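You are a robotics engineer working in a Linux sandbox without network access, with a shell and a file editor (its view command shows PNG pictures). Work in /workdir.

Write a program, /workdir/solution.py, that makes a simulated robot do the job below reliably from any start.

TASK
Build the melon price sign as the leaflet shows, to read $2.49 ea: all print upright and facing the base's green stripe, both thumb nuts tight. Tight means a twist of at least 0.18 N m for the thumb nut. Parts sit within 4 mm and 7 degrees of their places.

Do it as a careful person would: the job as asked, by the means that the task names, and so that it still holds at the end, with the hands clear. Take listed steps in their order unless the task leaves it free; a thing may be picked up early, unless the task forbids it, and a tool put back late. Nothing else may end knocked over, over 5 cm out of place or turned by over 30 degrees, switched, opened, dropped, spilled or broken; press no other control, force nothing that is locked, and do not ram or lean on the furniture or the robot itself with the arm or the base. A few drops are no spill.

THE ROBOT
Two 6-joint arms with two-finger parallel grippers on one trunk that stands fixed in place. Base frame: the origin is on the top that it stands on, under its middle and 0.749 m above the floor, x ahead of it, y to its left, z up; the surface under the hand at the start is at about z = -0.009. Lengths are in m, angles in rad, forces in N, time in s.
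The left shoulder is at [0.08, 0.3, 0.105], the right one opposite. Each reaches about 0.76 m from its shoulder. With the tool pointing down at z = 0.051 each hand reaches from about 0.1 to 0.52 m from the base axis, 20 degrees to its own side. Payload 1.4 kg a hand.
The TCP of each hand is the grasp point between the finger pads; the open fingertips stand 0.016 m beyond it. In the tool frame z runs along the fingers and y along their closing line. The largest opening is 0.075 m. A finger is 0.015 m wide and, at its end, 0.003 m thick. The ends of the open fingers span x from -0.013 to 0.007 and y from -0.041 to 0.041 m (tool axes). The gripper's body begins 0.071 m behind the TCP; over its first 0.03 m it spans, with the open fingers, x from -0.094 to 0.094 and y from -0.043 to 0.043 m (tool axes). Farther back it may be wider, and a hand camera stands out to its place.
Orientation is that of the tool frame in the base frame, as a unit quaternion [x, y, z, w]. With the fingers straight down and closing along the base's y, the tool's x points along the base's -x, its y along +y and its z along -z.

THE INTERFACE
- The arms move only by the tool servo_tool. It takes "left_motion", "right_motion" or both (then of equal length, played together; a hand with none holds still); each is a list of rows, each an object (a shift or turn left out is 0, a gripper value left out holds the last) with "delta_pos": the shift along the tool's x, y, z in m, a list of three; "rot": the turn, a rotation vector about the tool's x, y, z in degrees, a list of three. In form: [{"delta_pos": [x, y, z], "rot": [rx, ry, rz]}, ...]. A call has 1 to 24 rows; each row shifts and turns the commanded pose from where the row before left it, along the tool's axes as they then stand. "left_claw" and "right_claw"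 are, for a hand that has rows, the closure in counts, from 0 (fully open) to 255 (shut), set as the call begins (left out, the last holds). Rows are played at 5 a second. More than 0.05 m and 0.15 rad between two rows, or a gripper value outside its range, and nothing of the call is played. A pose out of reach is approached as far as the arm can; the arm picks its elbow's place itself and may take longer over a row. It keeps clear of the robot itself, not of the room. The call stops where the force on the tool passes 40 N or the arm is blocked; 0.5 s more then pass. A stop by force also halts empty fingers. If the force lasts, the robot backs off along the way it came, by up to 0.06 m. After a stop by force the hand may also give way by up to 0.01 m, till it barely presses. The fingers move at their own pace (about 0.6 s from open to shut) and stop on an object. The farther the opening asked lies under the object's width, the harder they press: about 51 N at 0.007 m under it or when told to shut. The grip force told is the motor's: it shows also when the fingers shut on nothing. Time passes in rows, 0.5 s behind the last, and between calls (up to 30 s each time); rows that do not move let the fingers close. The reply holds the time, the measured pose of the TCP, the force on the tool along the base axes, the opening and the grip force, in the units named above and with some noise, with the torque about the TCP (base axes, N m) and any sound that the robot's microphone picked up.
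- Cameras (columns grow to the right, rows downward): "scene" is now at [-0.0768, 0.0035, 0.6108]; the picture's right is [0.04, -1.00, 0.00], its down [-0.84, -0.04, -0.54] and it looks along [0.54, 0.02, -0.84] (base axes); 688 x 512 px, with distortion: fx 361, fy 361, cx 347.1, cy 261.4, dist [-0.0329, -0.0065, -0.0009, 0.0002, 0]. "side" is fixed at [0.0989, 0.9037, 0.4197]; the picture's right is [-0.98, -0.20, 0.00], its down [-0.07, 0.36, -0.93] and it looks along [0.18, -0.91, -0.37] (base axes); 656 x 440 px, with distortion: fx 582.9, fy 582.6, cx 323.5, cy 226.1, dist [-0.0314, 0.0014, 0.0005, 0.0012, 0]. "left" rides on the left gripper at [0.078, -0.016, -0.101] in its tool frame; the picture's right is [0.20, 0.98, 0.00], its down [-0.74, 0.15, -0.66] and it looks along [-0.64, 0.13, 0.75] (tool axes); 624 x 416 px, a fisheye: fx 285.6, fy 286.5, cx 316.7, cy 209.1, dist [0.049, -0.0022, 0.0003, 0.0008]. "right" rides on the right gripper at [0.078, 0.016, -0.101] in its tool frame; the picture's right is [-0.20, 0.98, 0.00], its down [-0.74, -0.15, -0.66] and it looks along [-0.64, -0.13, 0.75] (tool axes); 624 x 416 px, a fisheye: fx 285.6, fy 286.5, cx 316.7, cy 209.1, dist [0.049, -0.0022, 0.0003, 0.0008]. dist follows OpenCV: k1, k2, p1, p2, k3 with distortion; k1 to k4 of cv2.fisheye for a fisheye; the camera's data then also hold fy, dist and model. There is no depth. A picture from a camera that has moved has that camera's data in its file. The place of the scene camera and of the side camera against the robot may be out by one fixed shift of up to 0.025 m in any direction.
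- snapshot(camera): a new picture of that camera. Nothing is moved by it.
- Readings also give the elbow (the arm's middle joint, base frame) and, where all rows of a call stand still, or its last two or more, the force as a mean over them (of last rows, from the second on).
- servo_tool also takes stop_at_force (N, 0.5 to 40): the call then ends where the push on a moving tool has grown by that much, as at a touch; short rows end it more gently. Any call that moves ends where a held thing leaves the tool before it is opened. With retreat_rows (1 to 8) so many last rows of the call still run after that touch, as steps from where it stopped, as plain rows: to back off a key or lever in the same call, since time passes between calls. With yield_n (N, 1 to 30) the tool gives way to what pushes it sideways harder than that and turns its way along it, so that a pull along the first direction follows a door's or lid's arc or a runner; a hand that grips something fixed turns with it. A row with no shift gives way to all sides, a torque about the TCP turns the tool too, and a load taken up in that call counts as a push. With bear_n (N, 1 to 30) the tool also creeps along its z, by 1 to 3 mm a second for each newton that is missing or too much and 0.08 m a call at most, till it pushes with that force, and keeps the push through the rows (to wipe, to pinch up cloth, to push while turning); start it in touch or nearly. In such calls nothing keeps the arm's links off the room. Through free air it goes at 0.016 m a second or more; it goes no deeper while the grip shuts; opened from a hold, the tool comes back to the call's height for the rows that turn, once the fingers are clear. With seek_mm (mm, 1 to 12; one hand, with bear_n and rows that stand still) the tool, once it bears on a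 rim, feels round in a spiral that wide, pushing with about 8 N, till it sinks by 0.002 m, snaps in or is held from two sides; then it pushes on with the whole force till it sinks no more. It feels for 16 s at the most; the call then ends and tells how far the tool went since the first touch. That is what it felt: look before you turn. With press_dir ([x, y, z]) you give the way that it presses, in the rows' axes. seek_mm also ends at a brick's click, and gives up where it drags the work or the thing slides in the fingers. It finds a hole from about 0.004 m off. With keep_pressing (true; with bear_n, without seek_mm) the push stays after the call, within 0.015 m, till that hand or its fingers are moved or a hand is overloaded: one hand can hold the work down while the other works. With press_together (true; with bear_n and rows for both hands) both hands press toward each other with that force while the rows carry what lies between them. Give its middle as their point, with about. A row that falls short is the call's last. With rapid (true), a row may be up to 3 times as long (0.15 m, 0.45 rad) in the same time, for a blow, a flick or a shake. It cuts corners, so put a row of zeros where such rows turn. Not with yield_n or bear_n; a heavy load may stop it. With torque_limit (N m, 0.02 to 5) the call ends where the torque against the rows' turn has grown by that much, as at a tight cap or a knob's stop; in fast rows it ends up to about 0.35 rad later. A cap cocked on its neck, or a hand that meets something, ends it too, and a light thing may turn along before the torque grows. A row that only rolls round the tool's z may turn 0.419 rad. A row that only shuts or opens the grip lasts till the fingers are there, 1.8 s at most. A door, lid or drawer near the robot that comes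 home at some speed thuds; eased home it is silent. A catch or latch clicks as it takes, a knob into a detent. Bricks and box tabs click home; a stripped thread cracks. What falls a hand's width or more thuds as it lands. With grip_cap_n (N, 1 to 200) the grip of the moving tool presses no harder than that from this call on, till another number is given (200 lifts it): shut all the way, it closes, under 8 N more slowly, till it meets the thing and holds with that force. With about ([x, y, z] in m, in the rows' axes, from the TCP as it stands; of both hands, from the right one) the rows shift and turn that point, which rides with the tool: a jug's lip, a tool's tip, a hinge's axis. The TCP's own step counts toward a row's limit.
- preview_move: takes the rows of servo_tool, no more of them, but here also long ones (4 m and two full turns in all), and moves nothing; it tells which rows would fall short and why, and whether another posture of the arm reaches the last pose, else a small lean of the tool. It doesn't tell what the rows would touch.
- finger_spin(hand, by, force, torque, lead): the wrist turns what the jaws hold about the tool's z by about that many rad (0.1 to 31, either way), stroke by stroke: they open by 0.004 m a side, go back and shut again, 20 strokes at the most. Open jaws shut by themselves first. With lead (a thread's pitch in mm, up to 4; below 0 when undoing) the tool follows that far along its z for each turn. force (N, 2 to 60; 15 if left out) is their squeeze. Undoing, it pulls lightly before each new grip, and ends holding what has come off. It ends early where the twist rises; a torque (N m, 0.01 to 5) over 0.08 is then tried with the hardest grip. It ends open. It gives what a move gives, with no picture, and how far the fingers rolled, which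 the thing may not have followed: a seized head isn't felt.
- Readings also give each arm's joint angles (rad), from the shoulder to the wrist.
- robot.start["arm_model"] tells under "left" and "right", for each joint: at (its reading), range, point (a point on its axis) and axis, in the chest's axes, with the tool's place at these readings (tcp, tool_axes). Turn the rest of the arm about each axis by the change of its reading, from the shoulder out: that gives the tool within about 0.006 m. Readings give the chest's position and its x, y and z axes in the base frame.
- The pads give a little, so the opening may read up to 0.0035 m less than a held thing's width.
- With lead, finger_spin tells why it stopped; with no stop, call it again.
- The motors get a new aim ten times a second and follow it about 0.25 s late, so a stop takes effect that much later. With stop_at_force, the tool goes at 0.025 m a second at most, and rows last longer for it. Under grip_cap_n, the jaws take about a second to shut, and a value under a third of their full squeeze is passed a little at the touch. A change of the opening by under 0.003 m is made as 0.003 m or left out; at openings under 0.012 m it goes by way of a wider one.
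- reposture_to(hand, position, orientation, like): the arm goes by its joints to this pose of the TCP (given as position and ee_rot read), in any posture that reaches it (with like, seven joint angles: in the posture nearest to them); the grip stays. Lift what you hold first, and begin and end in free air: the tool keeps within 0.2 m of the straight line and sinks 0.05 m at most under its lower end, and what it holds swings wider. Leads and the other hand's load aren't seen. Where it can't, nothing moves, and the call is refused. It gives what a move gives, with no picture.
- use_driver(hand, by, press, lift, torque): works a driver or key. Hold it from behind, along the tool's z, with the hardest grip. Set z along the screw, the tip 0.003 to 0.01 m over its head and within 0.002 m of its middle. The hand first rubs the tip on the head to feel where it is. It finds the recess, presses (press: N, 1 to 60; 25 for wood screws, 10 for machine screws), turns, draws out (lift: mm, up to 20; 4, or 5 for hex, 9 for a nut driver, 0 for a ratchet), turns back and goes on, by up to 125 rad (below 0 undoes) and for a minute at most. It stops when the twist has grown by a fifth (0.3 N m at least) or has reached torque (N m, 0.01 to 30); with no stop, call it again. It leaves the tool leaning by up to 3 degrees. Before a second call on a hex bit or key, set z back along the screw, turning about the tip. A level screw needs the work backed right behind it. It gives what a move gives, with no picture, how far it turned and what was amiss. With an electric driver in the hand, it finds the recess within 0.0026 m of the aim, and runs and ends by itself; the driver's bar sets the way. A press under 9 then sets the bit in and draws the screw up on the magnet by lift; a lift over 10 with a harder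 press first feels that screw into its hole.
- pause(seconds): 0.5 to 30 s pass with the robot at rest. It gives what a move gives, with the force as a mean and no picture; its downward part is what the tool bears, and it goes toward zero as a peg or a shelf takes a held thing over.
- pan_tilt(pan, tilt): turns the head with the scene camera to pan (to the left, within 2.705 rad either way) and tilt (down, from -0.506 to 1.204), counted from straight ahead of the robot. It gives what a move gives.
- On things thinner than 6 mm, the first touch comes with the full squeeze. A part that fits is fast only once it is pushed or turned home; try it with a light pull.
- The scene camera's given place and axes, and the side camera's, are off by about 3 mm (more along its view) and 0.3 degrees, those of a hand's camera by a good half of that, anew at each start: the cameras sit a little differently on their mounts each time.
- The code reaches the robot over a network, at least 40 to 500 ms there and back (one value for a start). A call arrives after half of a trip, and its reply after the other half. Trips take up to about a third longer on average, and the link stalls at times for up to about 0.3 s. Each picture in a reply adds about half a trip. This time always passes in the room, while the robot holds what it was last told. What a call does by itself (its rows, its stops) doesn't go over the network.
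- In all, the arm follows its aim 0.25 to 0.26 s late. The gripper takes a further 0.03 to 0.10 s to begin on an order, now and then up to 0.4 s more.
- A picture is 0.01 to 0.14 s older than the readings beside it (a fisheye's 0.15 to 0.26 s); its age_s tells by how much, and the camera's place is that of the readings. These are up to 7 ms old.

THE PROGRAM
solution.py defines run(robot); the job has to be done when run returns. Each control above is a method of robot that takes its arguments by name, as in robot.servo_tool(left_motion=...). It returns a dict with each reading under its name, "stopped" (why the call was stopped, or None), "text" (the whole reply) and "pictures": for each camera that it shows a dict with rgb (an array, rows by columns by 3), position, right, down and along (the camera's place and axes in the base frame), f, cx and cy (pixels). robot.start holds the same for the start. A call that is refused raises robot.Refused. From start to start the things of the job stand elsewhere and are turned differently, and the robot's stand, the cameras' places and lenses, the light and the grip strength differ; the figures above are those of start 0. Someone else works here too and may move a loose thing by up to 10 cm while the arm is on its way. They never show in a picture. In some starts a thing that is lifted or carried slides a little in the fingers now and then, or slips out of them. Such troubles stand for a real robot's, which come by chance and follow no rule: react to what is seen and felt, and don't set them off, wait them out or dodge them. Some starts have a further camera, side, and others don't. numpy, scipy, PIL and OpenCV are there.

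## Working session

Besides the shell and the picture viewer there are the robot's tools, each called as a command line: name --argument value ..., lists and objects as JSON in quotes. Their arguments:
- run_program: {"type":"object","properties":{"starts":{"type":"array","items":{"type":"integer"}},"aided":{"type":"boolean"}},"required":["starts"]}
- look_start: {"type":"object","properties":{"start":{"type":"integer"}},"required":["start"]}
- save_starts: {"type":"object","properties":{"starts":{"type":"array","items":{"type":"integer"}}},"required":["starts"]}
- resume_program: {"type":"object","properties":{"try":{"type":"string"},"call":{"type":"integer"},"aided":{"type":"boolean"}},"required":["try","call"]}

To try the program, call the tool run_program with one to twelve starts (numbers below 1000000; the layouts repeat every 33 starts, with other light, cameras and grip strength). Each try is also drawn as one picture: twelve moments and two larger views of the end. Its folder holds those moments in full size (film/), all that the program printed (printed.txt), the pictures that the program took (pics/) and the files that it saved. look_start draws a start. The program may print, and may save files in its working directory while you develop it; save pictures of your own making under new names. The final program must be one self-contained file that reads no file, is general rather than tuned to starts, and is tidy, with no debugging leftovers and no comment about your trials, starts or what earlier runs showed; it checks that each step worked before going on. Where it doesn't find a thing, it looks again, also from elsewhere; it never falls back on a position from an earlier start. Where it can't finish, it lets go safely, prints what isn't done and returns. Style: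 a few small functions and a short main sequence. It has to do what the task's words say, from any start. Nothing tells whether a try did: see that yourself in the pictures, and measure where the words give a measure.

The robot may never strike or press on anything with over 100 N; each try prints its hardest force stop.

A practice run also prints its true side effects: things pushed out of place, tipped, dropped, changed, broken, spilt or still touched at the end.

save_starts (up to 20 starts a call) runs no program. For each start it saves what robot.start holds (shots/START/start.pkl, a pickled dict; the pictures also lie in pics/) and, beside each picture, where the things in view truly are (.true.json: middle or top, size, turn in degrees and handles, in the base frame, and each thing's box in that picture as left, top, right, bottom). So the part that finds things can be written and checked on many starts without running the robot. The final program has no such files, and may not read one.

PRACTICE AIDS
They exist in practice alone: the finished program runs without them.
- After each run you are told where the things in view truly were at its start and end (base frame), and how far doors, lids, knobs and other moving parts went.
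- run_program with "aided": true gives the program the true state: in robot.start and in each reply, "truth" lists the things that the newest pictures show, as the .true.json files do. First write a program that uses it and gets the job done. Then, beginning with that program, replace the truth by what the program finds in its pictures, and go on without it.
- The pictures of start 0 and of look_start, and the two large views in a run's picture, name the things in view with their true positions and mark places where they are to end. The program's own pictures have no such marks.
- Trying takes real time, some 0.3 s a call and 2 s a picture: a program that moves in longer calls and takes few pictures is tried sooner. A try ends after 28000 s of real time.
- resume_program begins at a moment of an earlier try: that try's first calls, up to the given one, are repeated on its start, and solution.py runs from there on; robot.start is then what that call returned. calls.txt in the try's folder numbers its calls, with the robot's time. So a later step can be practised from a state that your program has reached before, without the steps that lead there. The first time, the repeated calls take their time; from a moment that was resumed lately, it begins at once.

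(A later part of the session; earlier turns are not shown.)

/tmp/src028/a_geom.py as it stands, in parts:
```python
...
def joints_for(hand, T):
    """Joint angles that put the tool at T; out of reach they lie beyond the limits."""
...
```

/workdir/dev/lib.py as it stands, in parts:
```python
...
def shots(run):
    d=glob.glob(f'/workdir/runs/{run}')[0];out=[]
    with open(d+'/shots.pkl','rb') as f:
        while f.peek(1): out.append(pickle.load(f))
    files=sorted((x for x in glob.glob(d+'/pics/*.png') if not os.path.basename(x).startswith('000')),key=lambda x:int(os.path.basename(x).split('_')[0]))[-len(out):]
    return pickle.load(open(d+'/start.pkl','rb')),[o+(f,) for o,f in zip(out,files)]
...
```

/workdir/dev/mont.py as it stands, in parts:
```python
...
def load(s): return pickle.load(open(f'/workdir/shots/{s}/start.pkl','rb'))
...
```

```bash
cd /workdir; cat src/f_plan.py; ls runs | tail -30; cat lk; cat mk.sh; cat dev/hooks.py | head -80
```

```text
# ---------------------------------------------------------------- choosing grasps

RETREATS = np.array([[side, 0, -back, *lean, 0] for back in (.025, .045, .07, .1) for side in (0, -.035, .035)
                     for lean in ((0, 0), (0, .2), (0, -.2), (0, .4), (0, -.4), (.25, 0), (-.25, 0))])
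WAYS_OUT = np.array([[PAD @ twist(share * retreat) @ inv(PAD) for share in (.2, .5, .75, 1)] for retreat in RETREATS])
STANDOFF = shift(z=-.04)
LIFT = .035
SPARE = .018
GRIP_SPOTS = {
    TILE: [(0, 54, 0), (-7, 55, .4), (7, 55, .4), (0, 34, 1), (0, 17, 1)],
    POST: [(0, 125, .2), (0, 95, 0), (0, 60, .2), (0, 25, 1)],
    STRIP: [(x, z, .5 * (x == 0) + (z - 8) / 4) for x in (-45, 0, 45) for z in (8, 11, 15)] + [(-85, 12, 2), (85, 12, 2)],
    PANEL: [(x, z, .5 * (x == 0) + (z > 26)) for x in (-45, 0, 45) for z in (26, 37)],
    BAR: [(0, 9, 0), (-50, 9, .8), (50, 9, .8), (-85, 9, 3), (85, 9, 3), (-50, 3, 2), (50, 3, 2)],
    NUT: [(0, 11, 0), (0, 13, .2)],
    MELON: [(0, 28, 0), (0, 35, .3), (0, 20, .3), (-20, 34, 1), (20, 34, 1), (0, 12, 1)],
    STAR: [(0, 40, 0), (-15, 40, .7), (15, 40, .7), (0, 52, .3), (0, 24, .3), (0, 13, 1)]}
EDGE_SPOTS = {TILE: [(0, 20), (0, 48)], STRIP: [(-30, 9), (30, 9)], PANEL: [(-30, 23.5), (30, 23.5)], BAR: [(0, 6)],
              MELON: [(0, 42)], STAR: [(0, 39.5)], POST: [], NUT: []}
LEANS = PAD @ turn('x', np.array([0, .2, -.2, .4, -.4, .6, -.6])) @ inv(PAD)


def pinches_of(shape):
    """Where the pads may meet on the part, as (frame with y along the closing line, gripped width, cost)."""
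    faces = [(np.eye(4), shape.size[1])]
    faces += [(turn('z', PI / 2), shape.size[0])] * (shape is POST)
    faces += [(turn('z', a), shape.size[0]) for a in np.radians(range(20, 180, 20))] * (shape is NUT)
    edges, span = (turn('x', PI / 2), shape.size[2]) if shape.size[0] > .1 else (turn('z', PI / 2), shape.size[0])
    return ([(shift(x * MM, 0, z * MM) @ face, width, cost) for x, z, cost in GRIP_SPOTS[shape] for face, width in faces]
            + [(shift(x * MM, y, z * MM) @ edges, span, 4 + 300 * abs(y)) for x, z in EDGE_SPOTS[shape] for y in (-.006, 0, .006)])


def grasps_of(shape):
    """Tool poses in the part's frame, with the gripped width and a cost for each."""
    found = [(pinch @ turn('z', flip) @ turn('y', tilt) @ DOWN @ inv(PAD), width, cost)
             for pinch, width, cost in pinches_of(shape) for flip in (0, PI)
             for tilt in np.radians(np.r_[-45:46:5, 52.5:100:7.5, -52.5:-100:-7.5, 120:241:20])]
    poses, widths, costs = map(np.array, zip(*found))
    body = np.vstack([balls for link, balls in arm_balls('left', 0)[:-4] if link == 6])
    outside = np.abs(apply(poses, body[:, :3])[:, :, None] - shape.boxes[:, :3]) - shape.boxes[:, 3:]
    fits = (norm(np.maximum(outside, 0), axis=-1).min(-1) - body[:, 3]).min(-1) > .004
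    return poses[fits], widths[fits], costs[fits]


def strain(room, stages):
    """Cost of each grasp from joint limits and clearance over stages (tool poses, openings); inf if it can't be."""
    joints = [room.arm.joints(tools) for tools, _ in stages]
    spare = np.min([room.arm.slack(q) for q in joints], 0)
    cost = np.where(spare > .025, (np.maximum(.2 - spare, 0) / .1) ** 2, np.inf)
    cost += (np.maximum(np.abs(joints[0][:, 4]) - .8, 0) / .4) ** 2 + (np.maximum(.8 - joints[0][:, 2], 0) / .3) ** 2
    gap = np.full(len(cost), .008)
    for q, (_, openings) in zip(joints, stages):
        for opening in np.unique(openings):
            some = np.isfinite(cost) & (openings == opening) & (gap > .001)
            gap[some] = np.minimum(gap[some], room.clearance(q[some], opening))
    return np.where(gap > .001, cost + ((.008 - gap) / .004) ** 2, np.inf)


def handling_cost(arm, part, way, poses, widths):
    """Cost of each grasp for taking the part along a way of poses, the last of which is a wish only."""
    room, tools = Room(arm, [part], postures=[]), way[0] @ poses
    stages = [(T @ poses, widths) for T in way[:-1]] + [(tools @ T, widths + SPARE) for T in shift(z=[0, -.012])]
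    wishes = [(way[-1] @ poses, widths), (tools @ STANDOFF, widths + SPARE)]
    return strain(room, stages) + np.minimum(strain(room, wishes), 6) / 2 + np.arccos(np.clip(-tools[:, 2, 2], -1, 1)) ** 2


def way_out(arm, tool):
    """Stops, in the frame of a tool pose, on a free straight line to where the hand is well clear of everything."""
    q = arm.joints(tool @ WAYS_OUT)
    gap = Room(arm).clearance(q.reshape(-1, 6), arm.opening).reshape(len(q), -1)
    worth = np.minimum(gap[:, -1], .025) + 4 * np.minimum(gap.min(1), .006) + np.minimum(arm.slack(q).min(1), .03)
    return WAYS_OUT[np.argmax(worth - np.abs(RETREATS) @ [.1, 0, .04, .02, .005, 0])]


def above(arm, T, low, high):
    """The tool pose T raised as far as the arm can within the limits."""
    tools = shift(z=np.linspace(high, low, 8)) @ T
    q = arm.joints(tools[:-1])
    return tools[np.argmax(np.r_[(arm.slack(q) > .02) & (Room(arm).clearance(q, arm.opening) > .002), True])]


def meeting_places(cell):
    """Poses between the arms at which a part might change hands."""
    places = shift(*cell.random.uniform([.24, -.08, .2], [.4, .08, .38], (700, 3)).T)
    places[:, :3, :3] = Rotation.random(700, random_state=1).as_matrix()
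    return places


def hand_over_costs(arms, poses, widths, places):
    """Cost of a hand-over between each left and each right grasp, and the joint slack of each at each place."""
    hands, spare = [], []
    for arm, tools, width in zip(arms, poses, widths):
        balls = np.array([np.vstack([b for link, b in arm_balls(arm.hand, w + .004) if link == 6]) for w in width])
        hands.append((apply(tools, balls[..., :3]), balls[0, :, 3] + .25 * np.maximum(-balls[0, :, 2], 0)))
        q = arm.joints(places @ tools[:, None])
        spare.append(np.minimum(arm.slack(q), np.minimum(1.4 - np.abs(q[..., 4]), q[..., 2] - .5)))
    gap = np.array([ball_gaps(*hands[1], centres, hands[0][1]).min(1) for centres in hands[0][0]])
    chances = (spare[0] > .2).astype(float) @ (spare[1] > .2).T
    cost = 7 + (np.maximum(.02 - gap, 0) / .007) ** 2 + 10 / (chances + 1)
    return np.where((gap > .005) & (chances > 3), cost, np.inf), spare


def pick_costs(job, poses, widths):
    """Cost of each grasp for each arm to pick the part up; for a part far off it chooses a job.lean of the hand."""
    part = job.part
    way_up = shift(z=np.array([.003, .022 if part.shape is POST else .015, LIFT])) @ part.pose()
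    options = []
    for lean in LEANS[:1 if isinstance(part.parent, Thing) else None]:
        costs = np.array([handling_cost(arm, part, way_up, poses @ lean, widths) for arm in part.cell.arms])
        options.append((np.sort(costs, None)[3] + 10 * abs(lean[1, 2]), lean, costs))
    _, job.lean, costs = min(options, key=first)
    return costs


def plan(cell, job):
    """The cheapest chain of (arm, grasp, width) from where the part is to its seat; it also chooses job.turn and job.tip."""
    part, (poses, widths, costs) = job.part, grasps_of(job.part.shape)
    if part.parent in cell.arms:
        poses, widths, costs = np.r_[poses, [inv(part.local())]], np.r_[widths, part.parent.opening], np.r_[costs, 0]
        begin = np.full((2, len(poses)), np.inf)
        begin[cell.arms.index(part.parent), -1] = 0
    else:
        begin = pick_costs(job, poses, widths) + costs
    finish = [[handling_cost(arm, part, job.way(*manner), poses, widths) + job.reluctance(arm, poses, *manner)
               for manner in job.manners] for arm in cell.arms]
    manners, finish = np.argmin(finish, 1), np.min(finish, 1) + costs
    cost, chain = (begin + finish).min(), [np.unravel_index(np.argmin(begin + finish), begin.shape)]
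    for allowance in (7, 18, 20, 24, 30) * (part.shape is not NUT):
        if cost > begin.min() + finish.min() + allowance:
            cost, chain = min((cost, chain), chain_of_hands(cell, (poses, widths, costs), begin, finish, job.chain))
    if part.shape in (NUT, BAR) and cost > begin.min() + finish.min() + 25 * (1 + job.relays):
        side, k = np.unravel_index(np.argmin(begin), begin.shape)
        return [(cell.arms[side], poses[k], widths[k]), cell.table]
    if not np.isfinite(cost):
        raise Setback(f'no grasp for the {part.name}')
    (job.turn, job.tip), job.chain, job.cost = job.manners[manners[chain[-1]]], [k for _, k in chain[1:]], cost
    return [(cell.arms[side], poses[k], widths[k]) for side, k in chain]


def chain_of_hands(cell, grasps, begin, finish, favourites):
    """Shortest way over hand-overs among some of the grasps; returns its cost and a list of (side, grasp number)."""
    poses, widths, costs = grasps
    chosen = [np.unique([*np.argsort(begin[side])[:60], *np.argsort(finish[side])[:60], *favourites,
                         *np.argsort((1 + costs) * cell.random.random(len(poses)))[:90]]) for side in (0, 1)]
    across = hand_over_costs(cell.arms, [poses[k] for k in chosen], [widths[k] for k in chosen], meeting_places(cell))[0]
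    nodes = [(side, k) for side in (0, 1) for k in chosen[side]]
    steps, n = np.full((len(nodes),) * 2, np.inf), len(across)
    steps[:n, n:], steps[n:, :n] = across + costs[chosen[1]] / 2, across.T + costs[chosen[0]] / 2
    last = to_go = np.array([finish[node] for node in nodes])
    for _ in range(3):
        to_go = np.minimum(to_go, (steps + to_go).min(1))
    chain = [np.argmin([begin[node] for node in nodes] + to_go)]
    while to_go[chain[-1]] < last[chain[-1]]:
        chain.append(np.argmin(steps[chain[-1]] + to_go))
    return begin[nodes[chain[0]]] + to_go[chain[0]], [nodes[i] for i in chain]


def viewpoints(arm, focus, postures=None, distances=(.14, .4)):
    """Readings at which the arm is well clear and its camera has the point in view."""
    random, count = arm.cell.random, 9000
    cameras = np.tile(np.eye(4), (count, 1, 1))
    cameras[:, :3, :3] = Rotation.from_quat(random.normal(size=(count, 4))).as_matrix()
    aside = turn('y', random.uniform(-.6, .6, count)) @ turn('x', random.uniform(-.5, -.1, count))
    q = arm.joints(shift(*focus) @ cameras @ shift(z=-random.uniform(*distances, count)) @ aside @ inv(arm.camera.local()))
    q = q[(arm.slack(q) > .08) & (np.abs(q[:, 4]) < 1.2) & (q[:, 2] > .5) & (links(arm.hand, q)[-1][:, 2, 3] > .06)]
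    return q[Room(arm, postures=postures).clearance(q, .075) > .025]


def doubt_after(arm, q, other_q, things, wanted):
    """Variance left in the wanted combinations of numbers after a picture of things, with the arms at these readings."""
    here, arm.q, arm.other().q = (arm.q, arm.other().q), q, other_q
    *_, numbers, _, H = View(arm).edges(things)
    arm.q, arm.other().q = here
    cov = 9 * arm.cell.belief.cov + 1e-7 * np.eye(H.shape[1])
    information = inv(cov) + H.T / (.2 + .06 * np.bincount(numbers)[numbers]) @ H
    return np.trace(wanted @ np.linalg.solve(information, wanted.T))


def take_view(arm, things, focus, wanted, postures):
    """Moves the empty hand to where its camera will tell most about the wanted numbers, clear of the other arm's postures."""
    choices = viewpoints(arm, focus, postures)
    eyes = (arm.frames(choices)[-1] @ arm.camera.local())[:, :3, 3] - focus
    eyes /= norm(eyes, axis=1)[:, None]
    edge_on = (np.abs(eyes @ things[0].pose()[:3, 1]) < .35) & (things[0].shape not in (POST, NUT))
    choices = choices[(eyes[:, 2] > .3) & (~edge_on | (np.sum(~edge_on & (eyes[:, 2] > .3)) < 3))][:60]
    open_to(arm, .075)
    return any(reach(arm, q) for q in sorted(choices, key=lambda q: doubt_after(arm, q, postures[0], things, wanted))[:4])


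def point_sway(frame, point):
    """How a point of the room that rides on the frame shifts with the uncertain numbers."""
    return (adjoint(shift(*-point)) @ frame.sway())[:3]
024_start118
024_start119
024_start120
024_start121
024_start122
025_start122
026_start125
026_start126
026_start127
026_start128
026_start129
026_start130
026_start131
026_start132
026_start151
026_start155
026_start156
027_start128
028_start133
028_start134
028_start135
028_start136
028_start137
028_start138
028_start139
028_start140
028_start141
028_start142
028_start143
028_start144
#!/bin/bash
# lk RUN from to key : compact log between two patterns
awk "/$2/{f=1} /$3/{if(f){print;exit}} f" /workdir/runs/$1/log.txt | grep -v "moved leaflet" | awk -v k="$4" '/  pic/{printf "%s%s ", $3, $4; for(i=5;i<=NF;i++) if($i ~ k) printf "%s ", substr($i,index($i,":")+1); next} / down | push /{printf "%s ", $3; next} {print}' | sed 's/  */ /g;s/\[ /[/g' | cut -c1-${W:-130}
cat /workdir/src/*.py /workdir/dev/hooks.py /workdir/dev/$1.py > /workdir/solution.py


# ---- development hooks
import pickle, time
np.set_printoptions(precision=1, suppress=True, linewidth=200)
LOG = open('log.txt', 'w'); CELL = []; NPIC = [0]; TRUTH = {}
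def note(*a):
    print('%4.0f' % (CELL[0].last['time'] if CELL else 0), *[('%.2f' % x if isinstance(x, float) else x) for x in a], file=LOG, flush=True)
_read = Cell.read
def read_(self, reply):
    self.last = reply; CELL[:] = [self]; _read(self, reply)
Cell.read = read_
def freeze(cell):
    names = {id(a): a.hand for a in cell.arms}; names.update({id(t): n for n, t in cell.things.items()}); names[id(cell.table)] = 'table'
    shapes = {id(v): k for k, v in globals().items() if isinstance(v, Shape)}
    return dict(v=1, mean=cell.belief.mean.copy(), cov=cell.belief.cov.astype(np.float64), time=cell.last['time'], calls=cell.robot.calls,
        things=[(n, shapes[id(t.shape)], names[id(t.parent)], t.rest, t.at) for n, t in cell.things.items()],
        arms=[{k: getattr(a, k) for k in ('q', 'lash', 'bias', 'aim', 'bend', 'opening', 'wood') if hasattr(a, k)} | dict(mount=a.camera.rest) for a in cell.arms])
class Spy:
    def __init__(s, robot): s.r, s.start, s.Refused, s.calls = robot, robot.start, robot.Refused, 0
    def __getattr__(s, name):
        def call(**kw):
            r = getattr(s.r, name)(**kw); s.calls += 1
            if r.get('stopped'): note('STOP', r['stopped'])
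            for l in r.get('text', '').split('\n'):
                if l.strip() and 'joints allow' not in l and not l.startswith(('time', 'left_', 'right_', 'chest', 'head ', 'taken', 'stops so far')): note(l[:200])
            if name == 'snapshot':
                NPIC[0] += 1
                for t in r.get('truth', []): TRUTH[t['name']] = t
                with open('shots.pkl', 'ab') as f: pickle.dump((kw['camera'], freeze(CELL[0]), r.get('truth')), f)
            return r
        return call
_look = look
def look(arm, *a, **k):
    before = arm.pose(); t = time.process_time(); p = _look(arm, *a, **k)
    note('  pic', NPIC[0], arm.hand[0], untwist(inv(before) @ arm.pose())[:3] * 1000, ' '.join('%s:%d/%d' % (x.name.replace(' ', '')[-7:], p.found[x], p.expected[x]) for x in p.expected if p.expected[x] > 4 and (p.share(x) < .5 or x.parent in arm.cell.arms or x.name == 'base')))
    return p
_plan = plan
def plan(cell, job):
    t = time.process_time(); c = _plan(cell, job)
    note('PLAN', job.part.name, 'call', cell.robot.calls, [(a.hand, (G @ PAD)[[0, 2], 3].round(3).tolist(), round(np.degrees(np.arctan2(G[2, 0], -G[2, 2])))) for a, G, w in c[:1 if c[-1] is cell.table else 9]] + [('T', 0, '')] * (c[-1] is cell.table), time.process_time() - t)
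    return c
def from_truth(cell):
    by = collections.defaultdict(list)
    for t in cell.robot.start['truth']: by[t['name']].append(shift(*t['centre'][:2]) @ turn('z', np.radians(t['yaw'])))
    flat = doubt([6, 6, 0], [0, 0, 1.5])
    add = lambda n, s, T: Thing(cell, n, s, cell.table, T, flat)
    add('base', BASE, by['sign base'][0]); add('cross bar', BAR, by['cross bar'][0])
    for i in (1, 2): add(f'nut {i}', NUT, by['thumb nut'][i - 1])
    h = add('tile holder', TILE_HOLDER, by['dollar tile'][0] @ shift(.027, .035))
    for i, n in enumerate('9 $ 7 2. 5 ea 4 3.'.split()):
        Thing(cell, 'tile ' + n, TILE, h, shift((i % 4 - 1.5) * .054, *((-.035, .006) if i < 4 else (.035, .038))), doubt(.3, .5))
    h = add('post holder', POST_HOLDER, by['star topper'][0] @ shift(-.028))
    for n, s, x, z in (('post 1', POST, -.102, .005), ('post 2', POST, -.042, .005), ('star topper', STAR, .028, .015), ('melon topper', MELON, .11, .015)):
        Thing(cell, n, s, h, shift(x, 0, z), doubt(.4, .3))
    h = add('panel holder', PANEL_HOLDER, by['name panel'][0] @ shift(0, -.025))
    Thing(cell, 'name panel', PANEL, h, shift(0, .025, .004), doubt(.4, .3))
    S = by['origin strip'][0]
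    if norm((inv(h.local()) @ S)[:2, 3] - [0, -.025]) < .006: Thing(cell, 'origin strip', STRIP, h, shift(0, -.025, .008), doubt(.4, .3))
    else: add('origin strip', STRIP, S)
def begin(robot):
    st = {k: v for k, v in robot.start.items()}; pickle.dump(st, open('start.pkl', 'wb'))
    cell = Cell(Spy(robot)); cell.read(robot.start); return cell
def resume(robot, run, pic):
    """Goes on from the belief saved with a picture of an earlier try."""
    f = open(f'/workdir/runs/{run}/shots.pkl', 'rb')
    for _ in range(pic): _, st, _ = pickle.load(f)
    now = robot.start; spy = Spy(robot); spy.start = pickle.load(open(f'/workdir/runs/{run}/start.pkl', 'rb')); pickle.dump(spy.start, open('start.pkl', 'wb'))
    cell = Cell(spy); by = {a.hand: a for a in cell.arms}; by['table'] = cell.table; spy.calls = st['calls']
    for n, s, p, rest, at in st['things']: by[n] = Thing(cell, n, globals()[s], None, rest, doubt(0, 0)); by[n].at = at
    for n, s, p, rest, at in st['things']: by[n].parent = by[p]
    for a, d in zip(cell.arms, st['arms']): a.__dict__.update(d); a.camera.rest = d['mount']
    cell.belief.mean, cell.belief.cov = st['mean'], st['cov']; cell.read(robot.pause(seconds=.5))
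    return cell
```

```bash
cd /workdir; grep -n "SETBACK" runs/028_start1{34,39,40,41,43}/log.txt | cut -c1-150; ./lk 028_start134 "PLAN .*topper" "SETBACK" topper | tail -40
```

```text
runs/028_start134/log.txt:1048:2568 SETBACK the melon topper sticks
runs/028_start139/log.txt:825:1808 SETBACK the nut 1 does not go in
runs/028_start140/log.txt:940:2339 SETBACK the left arm is held back
runs/028_start141/log.txt:764:1676 SETBACK stopped in row 7 (right hand): the held thing left the tool; the commanded pose is now the measured one
runs/028_start141/log.txt:1061:2579 SETBACK the star topper sticks
runs/028_start141/log.txt:1123:2678 SETBACK the star topper sticks
runs/028_start141/log.txt:1243:2828 SETBACK the star topper does not go in
runs/028_start143/log.txt:379:1140 SETBACK the left arm is held back
runs/028_start143/log.txt:387:1171 SETBACK the left arm is held back
439r 39/53 440l 12/16 2315 .. [-0.7 1.8 22.4] [-0.7 1.3 23. ] [1.6, 0.8, 2.3]
441r 39/51 442l 18/23 2323 .. [-0.5 -0.9 14.4] [-1.1 -0.9 9.2] [2.3, 0.8, 1.9]
2323 STEP 1.00
443r 37/51 444l 20/26 2330 .. [-2.5 -0.5 7.2] [-3.1 -0.4 1.9] [-0.7, 0.4, -1.4]
-0.06 2333 moved star topper [16.2 51.7 15.6 54.3] [-0.5 3.1 -0.6 80.4 17. 23.4]
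445r 44/54 446l 17/26 2336 .. [-3.2 2.3 6.1] [-3.8 2.7 0.5] [1.5, -0.8, 2.7]
-2.06 447r 47/53 448l 16/26 2341 .. [-2.5 1.4 3.1] [-3.1 1.4 -2.3] [-2.2, 0.0, -2.1]
-4.06 449r 47/53 450l 18/25 2346 .. [-2.5 1.3 2.4] [-3.1 1.4 -2.7] [0.4, -0.4, 0.6]
-6.06 451r 41/51 452l 17/24 2352 .. [-2.4 0.7 0.6] [-2.9 0.8 -4.6] [0.4, 0.4, 0.3]
453r 41/50 454l 16/23 2357 .. [-0.1 0.3 -0. ] [-0.7 0.4 -5.2] [3.7, 0.6, 2.0]
455r 40/50 456l 18/21 2363 .. [0.1 0.4 -1.4] [-0.2 0.5 -5.2] [3.1, 0.0, 0.6]
457r 40/49 458l 17/21 2369 .. [0.2 0.3 -3.8] [0.2 0.5 -5.7] [-1.2, -0.5, -1.8]
459r 40/49 460l 15/20 2375 .. [0.6 0.2 -6.1] [0.6 0.3 -6.3] [-0.8, -1.0, -2.5]
-10.18 -14.18 -18.18 461r 41/48 462l 16/19 2384 .. [0.1 0. -9.3] [0.1 0.1 -9.4] [2.0, 1.0, 3.0]
463r 464l 2392 .. [-0. 0.2 -9.2] [-0. 0.2 -9.2] [0.0, -0.9, -2.6]
2392 SITS [-0. 0.2 -9.2] [-0. 0.2 -9.2]
2392 PLAN melon topper call 1692 [('left', [0.0, 0.028], -40)] 0.74
465l 466l 467l 468l 2423 GRIP 3.10
469l 25/31 2429 PLAN melon topper call 1719 [('left', [0.0, 0.026], -39)] 0.65
470l 27/33 2434 .. [1.7 2.4 15.6] [1.7 2.4 15.9] [0.8, -1.0, -1.9]
471l 20/33 472r 50/54 2451 .. [3.3 2.5 14.6] [3.3 2.3 14. ] [-0.4, -1.2, -1.6]
473l 22/33 474r 51/53 2461 .. [2.6 -0.2 10.3] [2. -0.3 15.5] [2.1, -3.5, 2.2]
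2461 STEP -1.00
475l 19/31 476r 51/56 2466 .. [2.2 -0.3 4.9] [1.6 -0.4 10. ] [1.9, -2.8, 1.8]
1.00 477l 20/31 478r 50/57 2471 .. [2.9 -0. 2.5] [2.4 -0.1 7.7] [2.1, -3.5, 0.9]
-1.00 479l 21/28 480r 50/57 2476 .. [3.1 -0. -1.5] [2.5 -0. 3.7] [2.1, -2.2, 1.2]
-3.00 481l 18/27 482r 50/57 2482 .. [2.6 0.1 -2.6] [2. 0.1 2.6] [2.8, -2.6, 1.6]
-5.00 483l 15/24 484r 51/56 2487 .. [3.2 -0.1 -4.7] [2.7 -0.1 0.6] [1.5, -1.1, 1.7]
485l 15/23 486r 53/55 2492 .. [1.1 0. -5. ] [0.5 0. 0.5] [1.8, -3.2, 1.0]
487l 16/30 488r 52/58 2498 .. [-3.6 3. -0.4] [-3.9 3.3 3.5] [-2.0, 4.0, -1.7]
489l 16/31 490r 51/59 2503 .. [-0.3 1.7 -0.2] [-0.4 1.8 2. ] [-2.7, 3.0, -2.0]
491l 15/32 492r 54/61 2509 .. [-0.6 1.8 -0.1] [-0.6 2. 0.5] [-1.4, 3.8, -2.2]
-3.80 -7.80 -11.80 493l 14/32 494r 53/60 2518 .. [6.6 4.8 0.1] [6.6 5. 1.1] [2.3, -3.6, 2.5]
-3.41 -7.41 495l 12/31 496r 54/61 2525 .. [3.3 3.1 -0. ] [3.3 4.1 0.7] [1.9, -2.3, 1.7]
-3.68 -7.68 497l 14/28 498r 52/58 2533 .. [5.5 1.2 -0.9] [5.4 0.5 -0.1] [2.1, -3.4, 3.1]
-4.50 -8.50 499l 19/28 500r 53/61 2542 .. [3.1 3.5 -0.1] [3.1 3.7 -0.2] [2.0, -2.7, 1.6]
-4.15 -8.15 501l 14/29 502r 52/58 2549 .. [4.5 0.2 -1.4] [4.5 0.2 0.1] [2.7, -3.3, 2.9]
-4.68 -8.68 -12.68 503l 14/32 504r 53/59 2558 .. [6.2 3.7 -0.1] [6.2 3.9 1.1] [2.4, -3.7, 1.9]
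-3.47 -7.47 -11.47 505l 14/28 506r 52/57 2568 .. [3.9 0.7 -1. ] [3.9 0.6 -0.2] [2.1, -2.3, 1.8]
2568 SETBACK the melon topper sticks
```

```bash
cd /workdir/dev; cat lib.py | head -40; ls; cat ../src/a_geom.py
```

```text
import os; os.environ['OMP_NUM_THREADS']='1'; os.environ['OPENBLAS_NUM_THREADS']='1'
import sys,glob,pickle,json,time; sys.path.insert(0,'/workdir/dev')
from mont import load,truth,mont,save,crop
for _f in sorted(glob.glob('/workdir/src/*.py')): exec(compile(open(_f).read(),_f,'exec'))
np.set_printoptions(precision=2,suppress=True,linewidth=170)
cv2.setNumThreads(1)
def note(*a): pass
class Fake:
    class Refused(Exception): pass
    def __init__(s,n): s.start=load(n) if isinstance(n,int) else n
def shots(run):
    d=glob.glob(f'/workdir/runs/{run}')[0];out=[]
    with open(d+'/shots.pkl','rb') as f:
        while f.peek(1): out.append(pickle.load(f))
    files=sorted((x for x in glob.glob(d+'/pics/*.png') if not os.path.basename(x).startswith('000')),key=lambda x:int(os.path.basename(x).split('_')[0]))[-len(out):]
    return pickle.load(open(d+'/start.pkl','rb')),[o+(f,) for o,f in zip(out,files)]
def thaw(start,st):
    n0=len(Cell(Fake(start)).belief.mean)
    if (len(st['mean'])-n0)%6==0 and not st.get('v'):
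        ins=[36,75];st=dict(st,mean=np.insert(st['mean'],np.repeat(ins,3),0),cov=np.insert(np.insert(st['cov'],np.repeat(ins,3),0,0),np.repeat(ins,3),0,1),things=[t[:4]+(t[4]+6,) for t in st['things']]);Arm.wood=np.array([.2,-.3,4.8])
    cell=Cell(Fake(start));by={a.hand:a for a in cell.arms};by['table']=cell.table
    for n,s,p,rest,at in st['things']: by[n]=Thing(cell,n,globals()[s],None,rest,doubt(0,0));by[n].at=at
    for n,s,p,rest,at in st['things']: by[n].parent=by[p]
    for a,d in zip(cell.arms,st['arms']): a.__dict__.update(d);a.camera.rest=d['mount']
    cell.belief.mean,cell.belief.cov=st['mean'].copy(),st['cov'].astype(float)
    return cell
def photo_of(cell,hand,file):
    arm=cell.arms[hand=='right'];cell.robot.pause=lambda **k:None;rd=cell.read;cell.read=lambda r:None
    cell.robot.snapshot=lambda camera:{'pictures':{camera:{'rgb':cv2.imread(file)[...,::-1].copy()}}}
    p=Photo(arm);cell.read=rd;return p
def overlay(p,k=2,mask=True):
    im=(255*(p.rgb/255.)**.7).astype(np.uint8)
    im=cv2.resize(im,None,fx=k,fy=k,interpolation=cv2.INTER_CUBIC)
    if mask: cv2.drawContours(im,[c*k for c in cv2.findContours(1-np.max([c[0] for c in p.covers],0),1,1)[0]],-1,(0,0,255))
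    if p.cell.things:
        for u in p.edges(list(p.cell.things.values()))[0]:
            x,y=((u+.5)*k-.5).round().astype(int);im[y:y+2,x:x+2]=(255,0,255)
    return im
def survey_of(run):
    """A fresh cell with the survey pictures of a run."""
a9.py
arr.py
au.py
au2.py
ba.py
ba20.pkl
ba31.pkl
ba6.pkl
ba8.pkl
body.py
c20.pkl
c31.pkl
c6.pkl
c8.pkl
cal.py
cov.py
dry.py
dry2.py
dryall.sh
e1.py
ed.py
ep.py
evo.py
f0.py
f1.py
f2.py
f3.py
f4.py
f5.py
face.py
faces.pkl
faces.py
faces2.py
faces3.pkl
faces3.py
faces4.py
fing.py
fr.py
hooks.py
j1.py
k1.py
ke.py
ke2.py
kin0.py
kin1.py
kin2.py
kin3.py
kin4.py
kin5.py
kin6.py
kin7.py
lagk.py
lagp.py
lagq.py
lay.py
lib.py
ln.py
m1.py
m2.py
m3.py
m4.py
mast.py
mast2.py
mont.py
multi.sh
n1.py
near.py
o.py
o1.py
o2.py
p1.py
p2.py
p3.py
p4.py
p5.py
p6.py
q.py
q1.py
r1.py
r2.py
r3.py
reach.py
rel.py
rep.py
rv.py
s1.py
shape.py
show.py
slid.py
t1.py
t2.py
t3.py
tr.py
unseen.py
v0.py
v1.py
w1.py
w2.py
w3.py
import collections
import itertools

import cv2
import numpy as np
from scipy.spatial.transform import Rotation

# ---------------------------------------------------------------- geometry

PI, MM = np.pi, .001
norm = np.linalg.norm
inv = np.linalg.inv


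def shift(x=0., y=0., z=0.):
    """Translation as a 4x4 pose; like the other helpers it takes arrays too."""
    p = np.stack(np.broadcast_arrays(x, y, z), -1)
    T = np.tile(np.eye(4), p.shape[:-1] + (1, 1))
    T[..., :3, 3] = p
    return T


def turn(axis, angle):
    """Rotation about the axis 'x', 'y' or 'z' as a 4x4 pose."""
    i, j = {'x': (1, 2), 'y': (2, 0), 'z': (0, 1)}[axis]
    T = np.tile(np.eye(4), np.shape(angle) + (1, 1))
    T[..., i, i] = T[..., j, j] = np.cos(angle)
    T[..., j, i] = np.sin(angle)
    T[..., i, j] = -T[..., j, i]
    return T


def twist(d):
    """Pose from a shift and a rotation vector."""
    T = np.eye(4)
    T[:3, 3], T[:3, :3] = d[:3], cv2.Rodrigues(np.array(d[3:], float))[0]
    return T


def untwist(T):
    return np.r_[T[:3, 3], Rotation.from_matrix(T[:3, :3]).as_rotvec()]


def adjoint(T):
    """Carries small twists from the frame T into the frame that T is given in."""
    A = np.zeros((6, 6))
    x, y, z = T[:3, 3]
    A[:3, :3] = A[3:, 3:] = T[:3, :3]
    A[:3, 3:] = np.array([[0, -z, y], [z, 0, -x], [-y, x, 0]]) @ T[:3, :3]
    return A


def apply(T, points):
    return points @ np.swapaxes(T[..., :3, :3], -1, -2) + T[..., None, :3, 3]


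# ---------------------------------------------------------------- arm kinematics

SIDE = {'left': 1, 'right': -1}
DOWN = np.diag([-1., 1, -1, 1])
PAD = shift(z=.009)
AXES = [2, 1, 1, 1, 0, 2]
LOW = np.array([-2.5, -1.5, .3, -1.53, -1.53, -2.06])
HIGH = np.array([2.5, 2.03, 3.03, 1.535, 1.53, 2.06])


def links(hand, q):
    """Frames of the six links and of the tool for joint angles q."""
    T = [shift(.06, .3 * SIDE[hand], .064) @ turn('z', q[..., 0])]
    for step in (shift(.02, 0, .041) @ turn('y', q[..., 1]),
                 shift(z=.264) @ turn('y', q[..., 2] - PI / 2),
                 shift(.245, 0, .06) @ turn('y', q[..., 3] - PI / 2),
                 shift(z=-.074) @ turn('x', q[..., 4]),
                 shift(z=-.035) @ turn('z', q[..., 5]),
                 shift(-.044, 0, -.1313) @ DOWN):
        T.append(T[-1] @ step)
    return T


def joints_for(hand, T):
    """Joint angles that put the tool at T; out of reach they lie beyond the limits."""
    wrist = (T @ [-.044, 0, -.1663, 1])[..., :3] - [.06, .3 * SIDE[hand], .105]
    pan = np.arctan2(wrist[..., 1], wrist[..., 0])
    M = turn('z', -pan) @ T @ DOWN
    pitch = np.arctan2(M[..., 0, 2], M[..., 2, 2])
    r = np.hypot(wrist[..., 0], wrist[..., 1]) - .02 + .074 * np.sin(pitch)
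    z = wrist[..., 2] + .074 * np.cos(pitch)
    upper, fore = .264, np.hypot(.245, .06)
    bend = np.arccos(np.clip((r * r + z * z - upper ** 2 - fore ** 2) / (2 * upper * fore), -1, 1))
    shoulder = np.arctan2(r, z) - np.arctan2(fore * np.sin(bend), upper + fore * np.cos(bend))
    elbow = bend + np.arctan2(.06, .245)
    return np.stack([pan, shoulder, elbow, pitch + PI - shoulder - elbow,
                     -np.arcsin(np.clip(M[..., 1, 2], -1, 1)),
                     np.arctan2(M[..., 1, 0], M[..., 1, 1])], -1)


def jacobian(frames, centre):
    """The twist of the tool about a centre per radian of each joint."""
    axes = np.stack([T[..., :3, k] for T, k in zip(frames, AXES)], -2)
    levers = centre[..., None, :] - np.stack([T[..., :3, 3] for T in frames[:6]], -2)
    return np.swapaxes(np.concatenate([np.cross(axes, levers), axes], -1), -1, -2)


def joints_per_shift(hand, q):
    """Joint changes that shift the tool along x, y and z, as far as the arm isn't stretched that way."""
    frames = links(hand, q)
    J = jacobian(frames, frames[-1][..., :3, 3])
    return np.linalg.solve(np.swapaxes(J, -1, -2) @ J + .025 ** 2 * np.eye(6), np.swapaxes(J[..., :3, :], -1, -2))


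def wrist_radius(q):
    """How far the wrist is in front of the arm's upright axis; near it the arm can't be steered."""
    fore = q[..., 1] + q[..., 2]
    return .02 + .264 * np.sin(q[..., 1]) + .245 * np.sin(fore) - .06 * np.cos(fore) + .074 * np.sin(fore + q[..., 3])
```

```bash
cd /workdir/dev; cat > fq.py <<'E'
from lib import *
run,hand=sys.argv[1],int(sys.argv[2]=='r')
start,S=shots(run)
for k in map(int,sys.argv[3:]):
    a=S[k-1][1]['arms'][hand]; h=['left','right'][hand]
    print(k,'q',np.degrees(a['q']),'lag',np.degrees(joints_for(h,a['aim'])-a['q']),'bias',np.degrees(a['bias']))
E
python fq.py 028_start134 l 473 475 477 479 481 483 485 487 489 491 493; echo; cd ..; grep -n "STEP\|SETBACK" runs/028_start141/log.txt | tail -12;  ./lk 028_start141 "^24[5-9].* STEP" "push" topper;  ./lk 028_start141 "^2[56][0-9][0-9] STEP" "push" topper
```

```text
473 q [-52.66  17.24  80.57  29.51 -21.12 -12.24] lag [ 0.18 -1.17  0.9  -0.86 -0.42  0.52] bias [ 0.1  -0.76  0.34 -0.28 -0.26  0.  ]
475 q [-52.69  17.25  81.66  28.52 -21.09 -11.99] lag [ 0.17 -1.39  1.54 -1.53 -0.12  0.46] bias [ 0.11 -0.81  0.68 -0.67 -0.25  0.08]
477 q [-52.67  16.98  82.81  27.24 -21.11 -11.83] lag [ 0.07 -1.16  1.13 -1.13 -0.    0.52] bias [ 0.11 -0.8   0.65 -0.65 -0.23  0.18]
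479 q [-52.69  17.16  83.41  26.63 -21.09 -11.59] lag [ 0.16 -0.98  1.23 -1.14 -0.18  0.45] bias [ 0.12 -0.83  0.7  -0.7  -0.24  0.17]
481 q [-52.74  17.01  83.87  26.21 -20.97 -11.63] lag [ 0.12 -1.14  1.09 -1.   -0.14  0.16] bias [ 0.13 -0.8   0.65 -0.65 -0.26  0.21]
483 q [-52.71  16.84  84.84  25.17 -21.07 -11.57] lag [ 0.03 -0.38  0.57 -0.48 -0.33  0.1 ] bias [ 0.11 -0.76  0.6  -0.61 -0.24  0.19]
485 q [-52.39  16.09  86.07  24.36 -21.44 -11.71] lag [ 0.28 -1.36  1.06 -0.37 -0.31 -0.23] bias [ 0.11 -0.76  0.6  -0.61 -0.24  0.19]
487 q [-53.03  18.83  78.99  32.6  -19.59 -12.78] lag [-0.26  0.54 -0.25  0.24  0.31 -0.42] bias [ 0.11 -0.76  0.6  -0.61 -0.24  0.19]
489 q [-54.    23.11  70.92  40.07 -17.98 -13.64] lag [-0.46  0.45 -0.2   0.61  0.49 -0.37] bias [ 0.11 -0.76  0.6  -0.61 -0.24  0.19]
491 q [-54.89  27.33  62.71  47.65 -15.69 -14.21] lag [-0.29  0.78 -0.64  0.98  0.01 -0.51] bias [ 0.11 -0.76  0.6  -0.61 -0.24  0.19]
493 q [-54.89  27.96  62.15  46.25 -15.68 -14.21] lag [ 0.03 -1.03  1.15 -0.58 -0.26  0.16] bias [ 0.11 -0.76  0.6  -0.61 -0.24  0.19]

589:1196 STEP -1.00
652:1324 STEP 0
764:1676 SETBACK stopped in row 7 (right hand): the held thing left the tool; the commanded pose is now the measured one
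794:1871 STEP 0
951:2411 STEP -1.00
1012:2516 STEP -1.00
1061:2579 SETBACK the star topper sticks
1070:2612 STEP -1.00
1123:2678 SETBACK the star topper sticks
1132:2706 STEP 0
1243:2828 SETBACK the star topper does not go in
1260:2975 STEP -1.00
2516 STEP -1.00
499l 17/18 2521 .. [2.2 -0.5 0.5] [2. -0.5 3.2] [-1.1, 1.5, -2.0]
-1.52 500l 16/18 2523 .. [4.7 0.2 -0.1] [4.5 0.1 2.8] [0.9, -3.7, 2.7]
-3.52 501l 12/12 2526 .. [5.1 0.5 -4.9] [4.9 0.4 -1.9] [1.7, -4.9, 1.0]
502l 12/12 2529 .. [4.6 0.4 -4.5] [4.3 0.3 -1.1] [1.9, -5.9, 1.2]
503l 16/17 2532 .. [-1.3 1.4 0.5] [-1.4 1.4 2.7] [-1.7, 3.6, -2.6]
504l 18/18 2535 .. [-1.3 1.2 0.4] [-1.4 1.3 1.8] [-0.6, 4.3, -2.5]
505l 17/18 2538 .. [-1.2 1. 0.3] [-1.2 1. 0.7] [-1.3, 5.2, -2.1]
-3.46 
```

```bash
cd /workdir/dev; cat > fq2.py <<'E'
from lib import *
rows=[]
for d in sorted(glob.glob('/workdir/runs/028_*')+glob.glob('/workdir/runs/026_*')):
    start,S=shots(os.path.basename(d))
    for hand,h in enumerate(['left','right']):
        prev=None
        for k,s in enumerate(S):
            a=s[1]['arms'][hand]
            if prev is not None:
                step=a['q']-prev['q']
                if np.abs(step).max()>1e-3:
                    rows.append(np.r_[int(d.split('start')[1]),hand,k,step,joints_for(h,a['aim'])-a['q'],np.diag(a['bend'][:,18:]),a['lash'],a['bias'],a['q']])
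            prev=a
pickle.dump(np.array(rows),open('/tmp/fq.pkl','wb'))
E
python fq2.py; cat > fq3.py <<'E'
from lib import *
R=pickle.load(open('/tmp/fq.pkl','rb'))
st,hand,k=R[:,:3].T; step,lag,load,lash,bias,q=[R[:,3+6*i:9+6*i] for i in range(6)]
small=np.abs(step).max(1)<.25
for j in range(6):
    m=small&(np.abs(step[:,j])>.004)&(np.abs(lag[:,j])<.04)
    s=np.sign(step[m,j]); L=load[m,j]
    A=np.c_[np.ones(m.sum()),L,s,s*np.abs(L)]
    c=np.linalg.lstsq(A,np.degrees(lag[m,j]),rcond=None)[0]
    print(j,m.sum(),'const,load,fric,fric*|load|',c.round(3),'res',(np.degrees(lag[m,j])-A@c).std().round(2),'load range',np.percentile(L,[5,50,95]))
for n in np.unique(st):
    out=[]
    for h in (0,1):
        f=[]
        for j in range(6):
            m=small&(np.abs(step[:,j])>.004)&(np.abs(lag[:,j])<.04)&(st==n)&(hand==h)
            s=np.sign(step[m,j]); A=np.c_[np.ones(m.sum()),s]
            f.append(np.linalg.lstsq(A,np.degrees(lag[m,j]),rcond=None)[0][1])
        out.append(np.array(f))
    print(int(n),*out)
E
python fq3.py
```

```text
0 3116 const,load,fric,fric*|load| [-0.03  0.    0.12  0.  ] res 0.37 load range [0. 0. 0.]
1 3860 const,load,fric,fric*|load| [-0.03 -0.02  0.1   0.04] res 0.58 load range [0.33 4.68 9.3 ]
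2 5066 const,load,fric,fric*|load| [-1.43  0.29 -0.73  0.22] res 0.65 load range [4.37 4.72 5.24]
3 5134 const,load,fric,fric*|load| [0.08 0.   0.23 0.13] res 0.56 load range [0.13 0.54 1.12]
4 2768 const,load,fric,fric*|load| [ 0.04 -0.26  0.14  1.13] res 0.42 load range [-0.16 -0.01  0.15]
5 3369 const,load,fric,fric*|load| [0.05 4.96 0.14 1.43] res 0.46 load range [-0.01 -0.    0.01]
125 [0.19 0.4  0.32 0.25 0.22 0.17] [0.15 0.45 0.35 0.36 0.37 0.16]
126 [0.09 0.39 0.22 0.2  0.2  0.09] [0.   0.19 0.2  0.19 0.16 0.06]
127 [0.15 0.28 0.45 0.43 0.21 0.19] [0.18 0.4  0.47 0.36 0.16 0.16]
128 [0.17 0.24 0.37 0.28 0.3  0.18] [0.08 0.18 0.36 0.37 0.24 0.13]
129 [0.18 0.33 0.14 0.24 0.24 0.19] [0.1  0.26 0.31 0.34 0.18 0.16]
130 [0.18 0.39 0.41 0.38 0.4  0.21] [0.17 0.37 0.57 0.32 0.27 0.15]
131 [0.24 0.34 0.49 0.47 0.38 0.16] [0.22 0.22 0.28 0.25 0.24 0.22]
132 [0.15 0.33 0.44 0.43 0.24 0.15] [0.09 0.2  0.24 0.26 0.22 0.12]
133 [0.06 0.21 0.35 0.34 0.25 0.05] [0.25 0.26 0.4  0.28 0.27 0.18]
134 [0.1  0.47 0.37 0.54 0.18 0.3 ] [0.16 0.27 0.23 0.26 0.21 0.14]
135 [0.19 0.31 0.33 0.23 0.22 0.17] [0.05 0.18 0.31 0.26 0.2  0.12]
136 [0.16 0.38 0.4  0.33 0.25 0.18] [0.06 0.21 0.23 0.3  0.18 0.16]
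137 [0.07 0.29 0.34 0.34 0.16 0.1 ] [0.07 0.33 0.59 0.51 0.07 0.12]
138 [0.09 0.39 0.4  0.5  0.22 0.11] [0.08 0.32 0.36 0.41 0.19 0.22]
139 [0.16 0.29 0.25 0.18 0.33 0.05] [0.27 0.45 0.48 0.43 0.45 0.21]
140 [0.14 0.45 0.31 0.32 0.43 0.21] [0.11 0.28 0.32 0.42 0.29 0.2 ]
141 [0.18 0.34 0.1  0.15 0.13 0.16] [0.11 0.28 0.42 0.33 0.2  0.1 ]
142 [0.16 0.24 0.39 0.37 0.27 0.14] [0.14 0.46 0.38 0.33 0.15 0.05]
143 [0.04 0.23 0.37 0.26 0.13 0.12] [0.09 0.28 0.37 0.27 0.19 0.08]
144 [0.18 0.37 0.23 0.24 0.23 0.1 ] [0.15 0.19 0.24 0.26 0.18 0.12]
151 [0.1  0.28 0.29 0.22 0.21 0.11] [0.14 0.38 0.27 0.42 0.32 0.21]
155 [0.15 0.25 0.22 0.29 0.18 0.16] [0.17 0.57 0.4  0.43 0.21 0.15]
156 [0.13 0.06 0.36 0.36 0.17 0.21] [0.18 0.11 0.08 0.2  0.3  0.16]
```

```bash
cd /workdir/dev; cat > fq3.py <<'E'
from lib import *
R=pickle.load(open('/tmp/fq.pkl','rb'))
st,hand,k=R[:,:3].T; step,lag,load,lash,bias,q=[R[:,3+6*i:9+6*i] for i in range(6)]
small=np.abs(step).max(1)<.2
def pairs(j):
    ok=(np.abs(lash[:,j])>.99)&(np.abs(lag[:,j])<.04)&(step[:,j]*lash[:,j]<-.002)
    m=ok[1:]&ok[:-1]&small[1:]&(st[1:]==st[:-1])&(hand[1:]==hand[:-1])&(lash[1:,j]!=lash[:-1,j])
    i=np.nonzero(m)[0]+1
    return i,np.degrees((lag[i,j]-lag[i-1,j])/(-2*lash[i,j]))
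for j in range(6):
    i,f=pairs(j); L=np.abs(load[i,j])
    edges=np.percentile(L,[0,20,40,60,80,100])
    print(j,len(i),'f',np.percentile(f,[10,25,50,75,90]),'by load',[(round(np.median(L[(L>=a)&(L<=b)]),2).item(),round(np.median(f[(L>=a)&(L<=b)]),2).item()) for a,b in zip(edges,edges[1:])])
    S=np.abs(np.degrees(step[i,j])); edges=np.percentile(S,[0,20,40,60,80,100])
    print('    by step',[(round(np.median(S[(S>=a)&(S<=b)]),2).item(),round(np.median(f[(S>=a)&(S<=b)]),2).item()) for a,b in zip(edges,edges[1:])])
P=[pairs(j) for j in range(6)]
for n in np.unique(st):
    print(int(n),*[np.array([np.median(f[(st[i]==n)&(hand[i]==h)]) for i,f in P]) for h in (0,1)])
E
python fq3.py 2>/dev/null
```

```text
0 253 f [-0.07  0.    0.13  0.23  0.32] by load [(0.0, 0.13), (0.0, 0.13), (0.0, 0.13), (0.0, 0.13), (0.0, 0.13)]
    by step [(0.32, 0.06), (0.52, 0.1), (0.86, 0.16), (1.5, 0.14), (3.13, 0.19)]
1 324 f [-0.04  0.15  0.31  0.54  0.79] by load [(0.85, 0.2), (1.56, 0.23), (3.74, 0.34), (6.5, 0.59), (8.46, 0.57)]
    by step [(0.41, 0.3), (0.6, 0.27), (0.93, 0.28), (1.45, 0.3), (3.44, 0.46)]
2 332 f [-0.22  0.    0.33  0.53  0.69] by load [(4.42, 0.32), (4.53, 0.28), (4.67, 0.26), (4.86, 0.42), (5.09, 0.39)]
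    by step [(0.4, 0.07), (0.83, 0.16), (2.01, 0.3), (4.57, 0.42), (8.94, 0.51)]
3 341 f [-0.16 -0.01  0.19  0.4   0.55] by load [(0.23, 0.16), (0.38, 0.11), (0.59, 0.11), (0.72, 0.21), (0.99, 0.34)]
    by step [(0.38, 0.07), (0.78, 0.12), (1.65, 0.12), (4.54, 0.3), (10.19, 0.37)]
4 288 f [-0.18 -0.06  0.04  0.26  0.43] by load [(0.01, 0.11), (0.03, 0.08), (0.07, 0.02), (0.11, -0.01), (0.17, 0.01)]
    by step [(0.23, -0.03), (0.4, 0.07), (0.58, 0.04), (1.23, 0.09), (3.64, 0.17)]
5 227 f [-0.13 -0.03  0.14  0.32  0.43] by load [(0.0, 0.1), (0.0, 0.16), (0.0, 0.21), (0.0, 0.13), (0.01, 0.12)]
    by step [(0.34, 0.01), (0.45, 0.12), (0.77, 0.19), (1.24, 0.18), (2.85, 0.26)]
125 [ 0.19  0.31  0.13  0.18 -0.03  0.28] [ 0.24  0.65  0.42  0.15 -0.03  0.17]
126 [ 0.16  0.28  0.39  0.2   0.13 -0.01] [0.07 0.19 0.32 0.12 0.36 0.05]
127 [0.11 0.2  0.37 0.04 0.07 0.12] [ 0.24  0.55   nan   nan -0.06  0.32]
128 [0.26 0.42 0.06 0.07 0.02 0.22] [0.08 0.33 0.53 0.46 0.04 0.25]
129 [ 0.28  0.18  0.33  0.21 -0.05  0.44] [0.27 0.25 0.23 0.15 0.07 0.22]
130 [ 0.19  0.13  0.15  0.15 -0.02  0.38] [0.05 0.68 0.33 0.28 0.38 0.29]
131 [ nan 0.35 0.15 0.53  nan 0.12] [0.29 0.5  0.04 0.01 0.   0.18]
132 [0.24 0.51 0.44 0.27 0.25 0.22] [0.16 0.16 0.42 0.36 0.16 0.18]
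133 [ 0.25  0.18 -0.12  0.01 -0.05  0.15] [ 0.21  0.41  0.37  0.19  0.04 -0.06]
134 [ 0.11  0.48  0.97  0.51 -0.22 -0.  ] [0.26 0.31 0.51 0.   0.1  0.08]
135 [-0.08   nan  0.45  0.22  0.14  0.09] [ 0.11  0.39  0.43  0.07 -0.02  0.02]
136 [0.16 0.55 0.25 0.47 0.23 0.31] [0.07 0.24 0.11 0.12 0.1  0.08]
137 [ 0.03  0.33  0.43  0.31 -0.09  0.23] [ 0.2   0.57  0.54  0.41 -0.06  0.11]
138 [0.15 0.66 0.53 0.37 0.08 0.11] [0.15 0.27 0.35 0.32 0.15 0.3 ]
139 [ 0.03  0.56 -0.16  0.3  -0.01  0.23] [ nan 0.72 0.34 0.05  nan  nan]
140 [ 0.2   0.51  0.43  0.38  0.01 -0.07] [-0.01  0.36  0.41  0.31  0.12  0.34]
141 [0.01 0.18 0.03 0.07 0.06 0.2 ] [0.   0.27 0.27 0.11 0.11 0.01]
142 [ 0.01  0.33  0.43  0.18 -0.11  0.2 ] [ 0.07 -0.28  0.23  0.19  0.03 -0.14]
143 [ 0.01  0.45  0.04  0.01 -0.02 -0.04] [ 0.1   0.24  0.42  0.07 -0.01  0.19]
144 [  nan  0.41  0.01 -0.13   nan -0.11] [0.24 0.39 0.21 0.1  0.01 0.12]
151 [0.15 0.33 0.4  0.14 0.   0.04] [-0.05  0.22  0.37  0.29 -0.07  0.15]
155 [0.1  0.3  0.14 0.18 0.1  0.21] [ 0.18  0.6   0.67  0.39 -0.    0.08]
156 [ 0.16 -0.04  0.59  0.58  0.08  0.17] [ 0.08  0.25  0.08 -0.14  0.28   nan]
```

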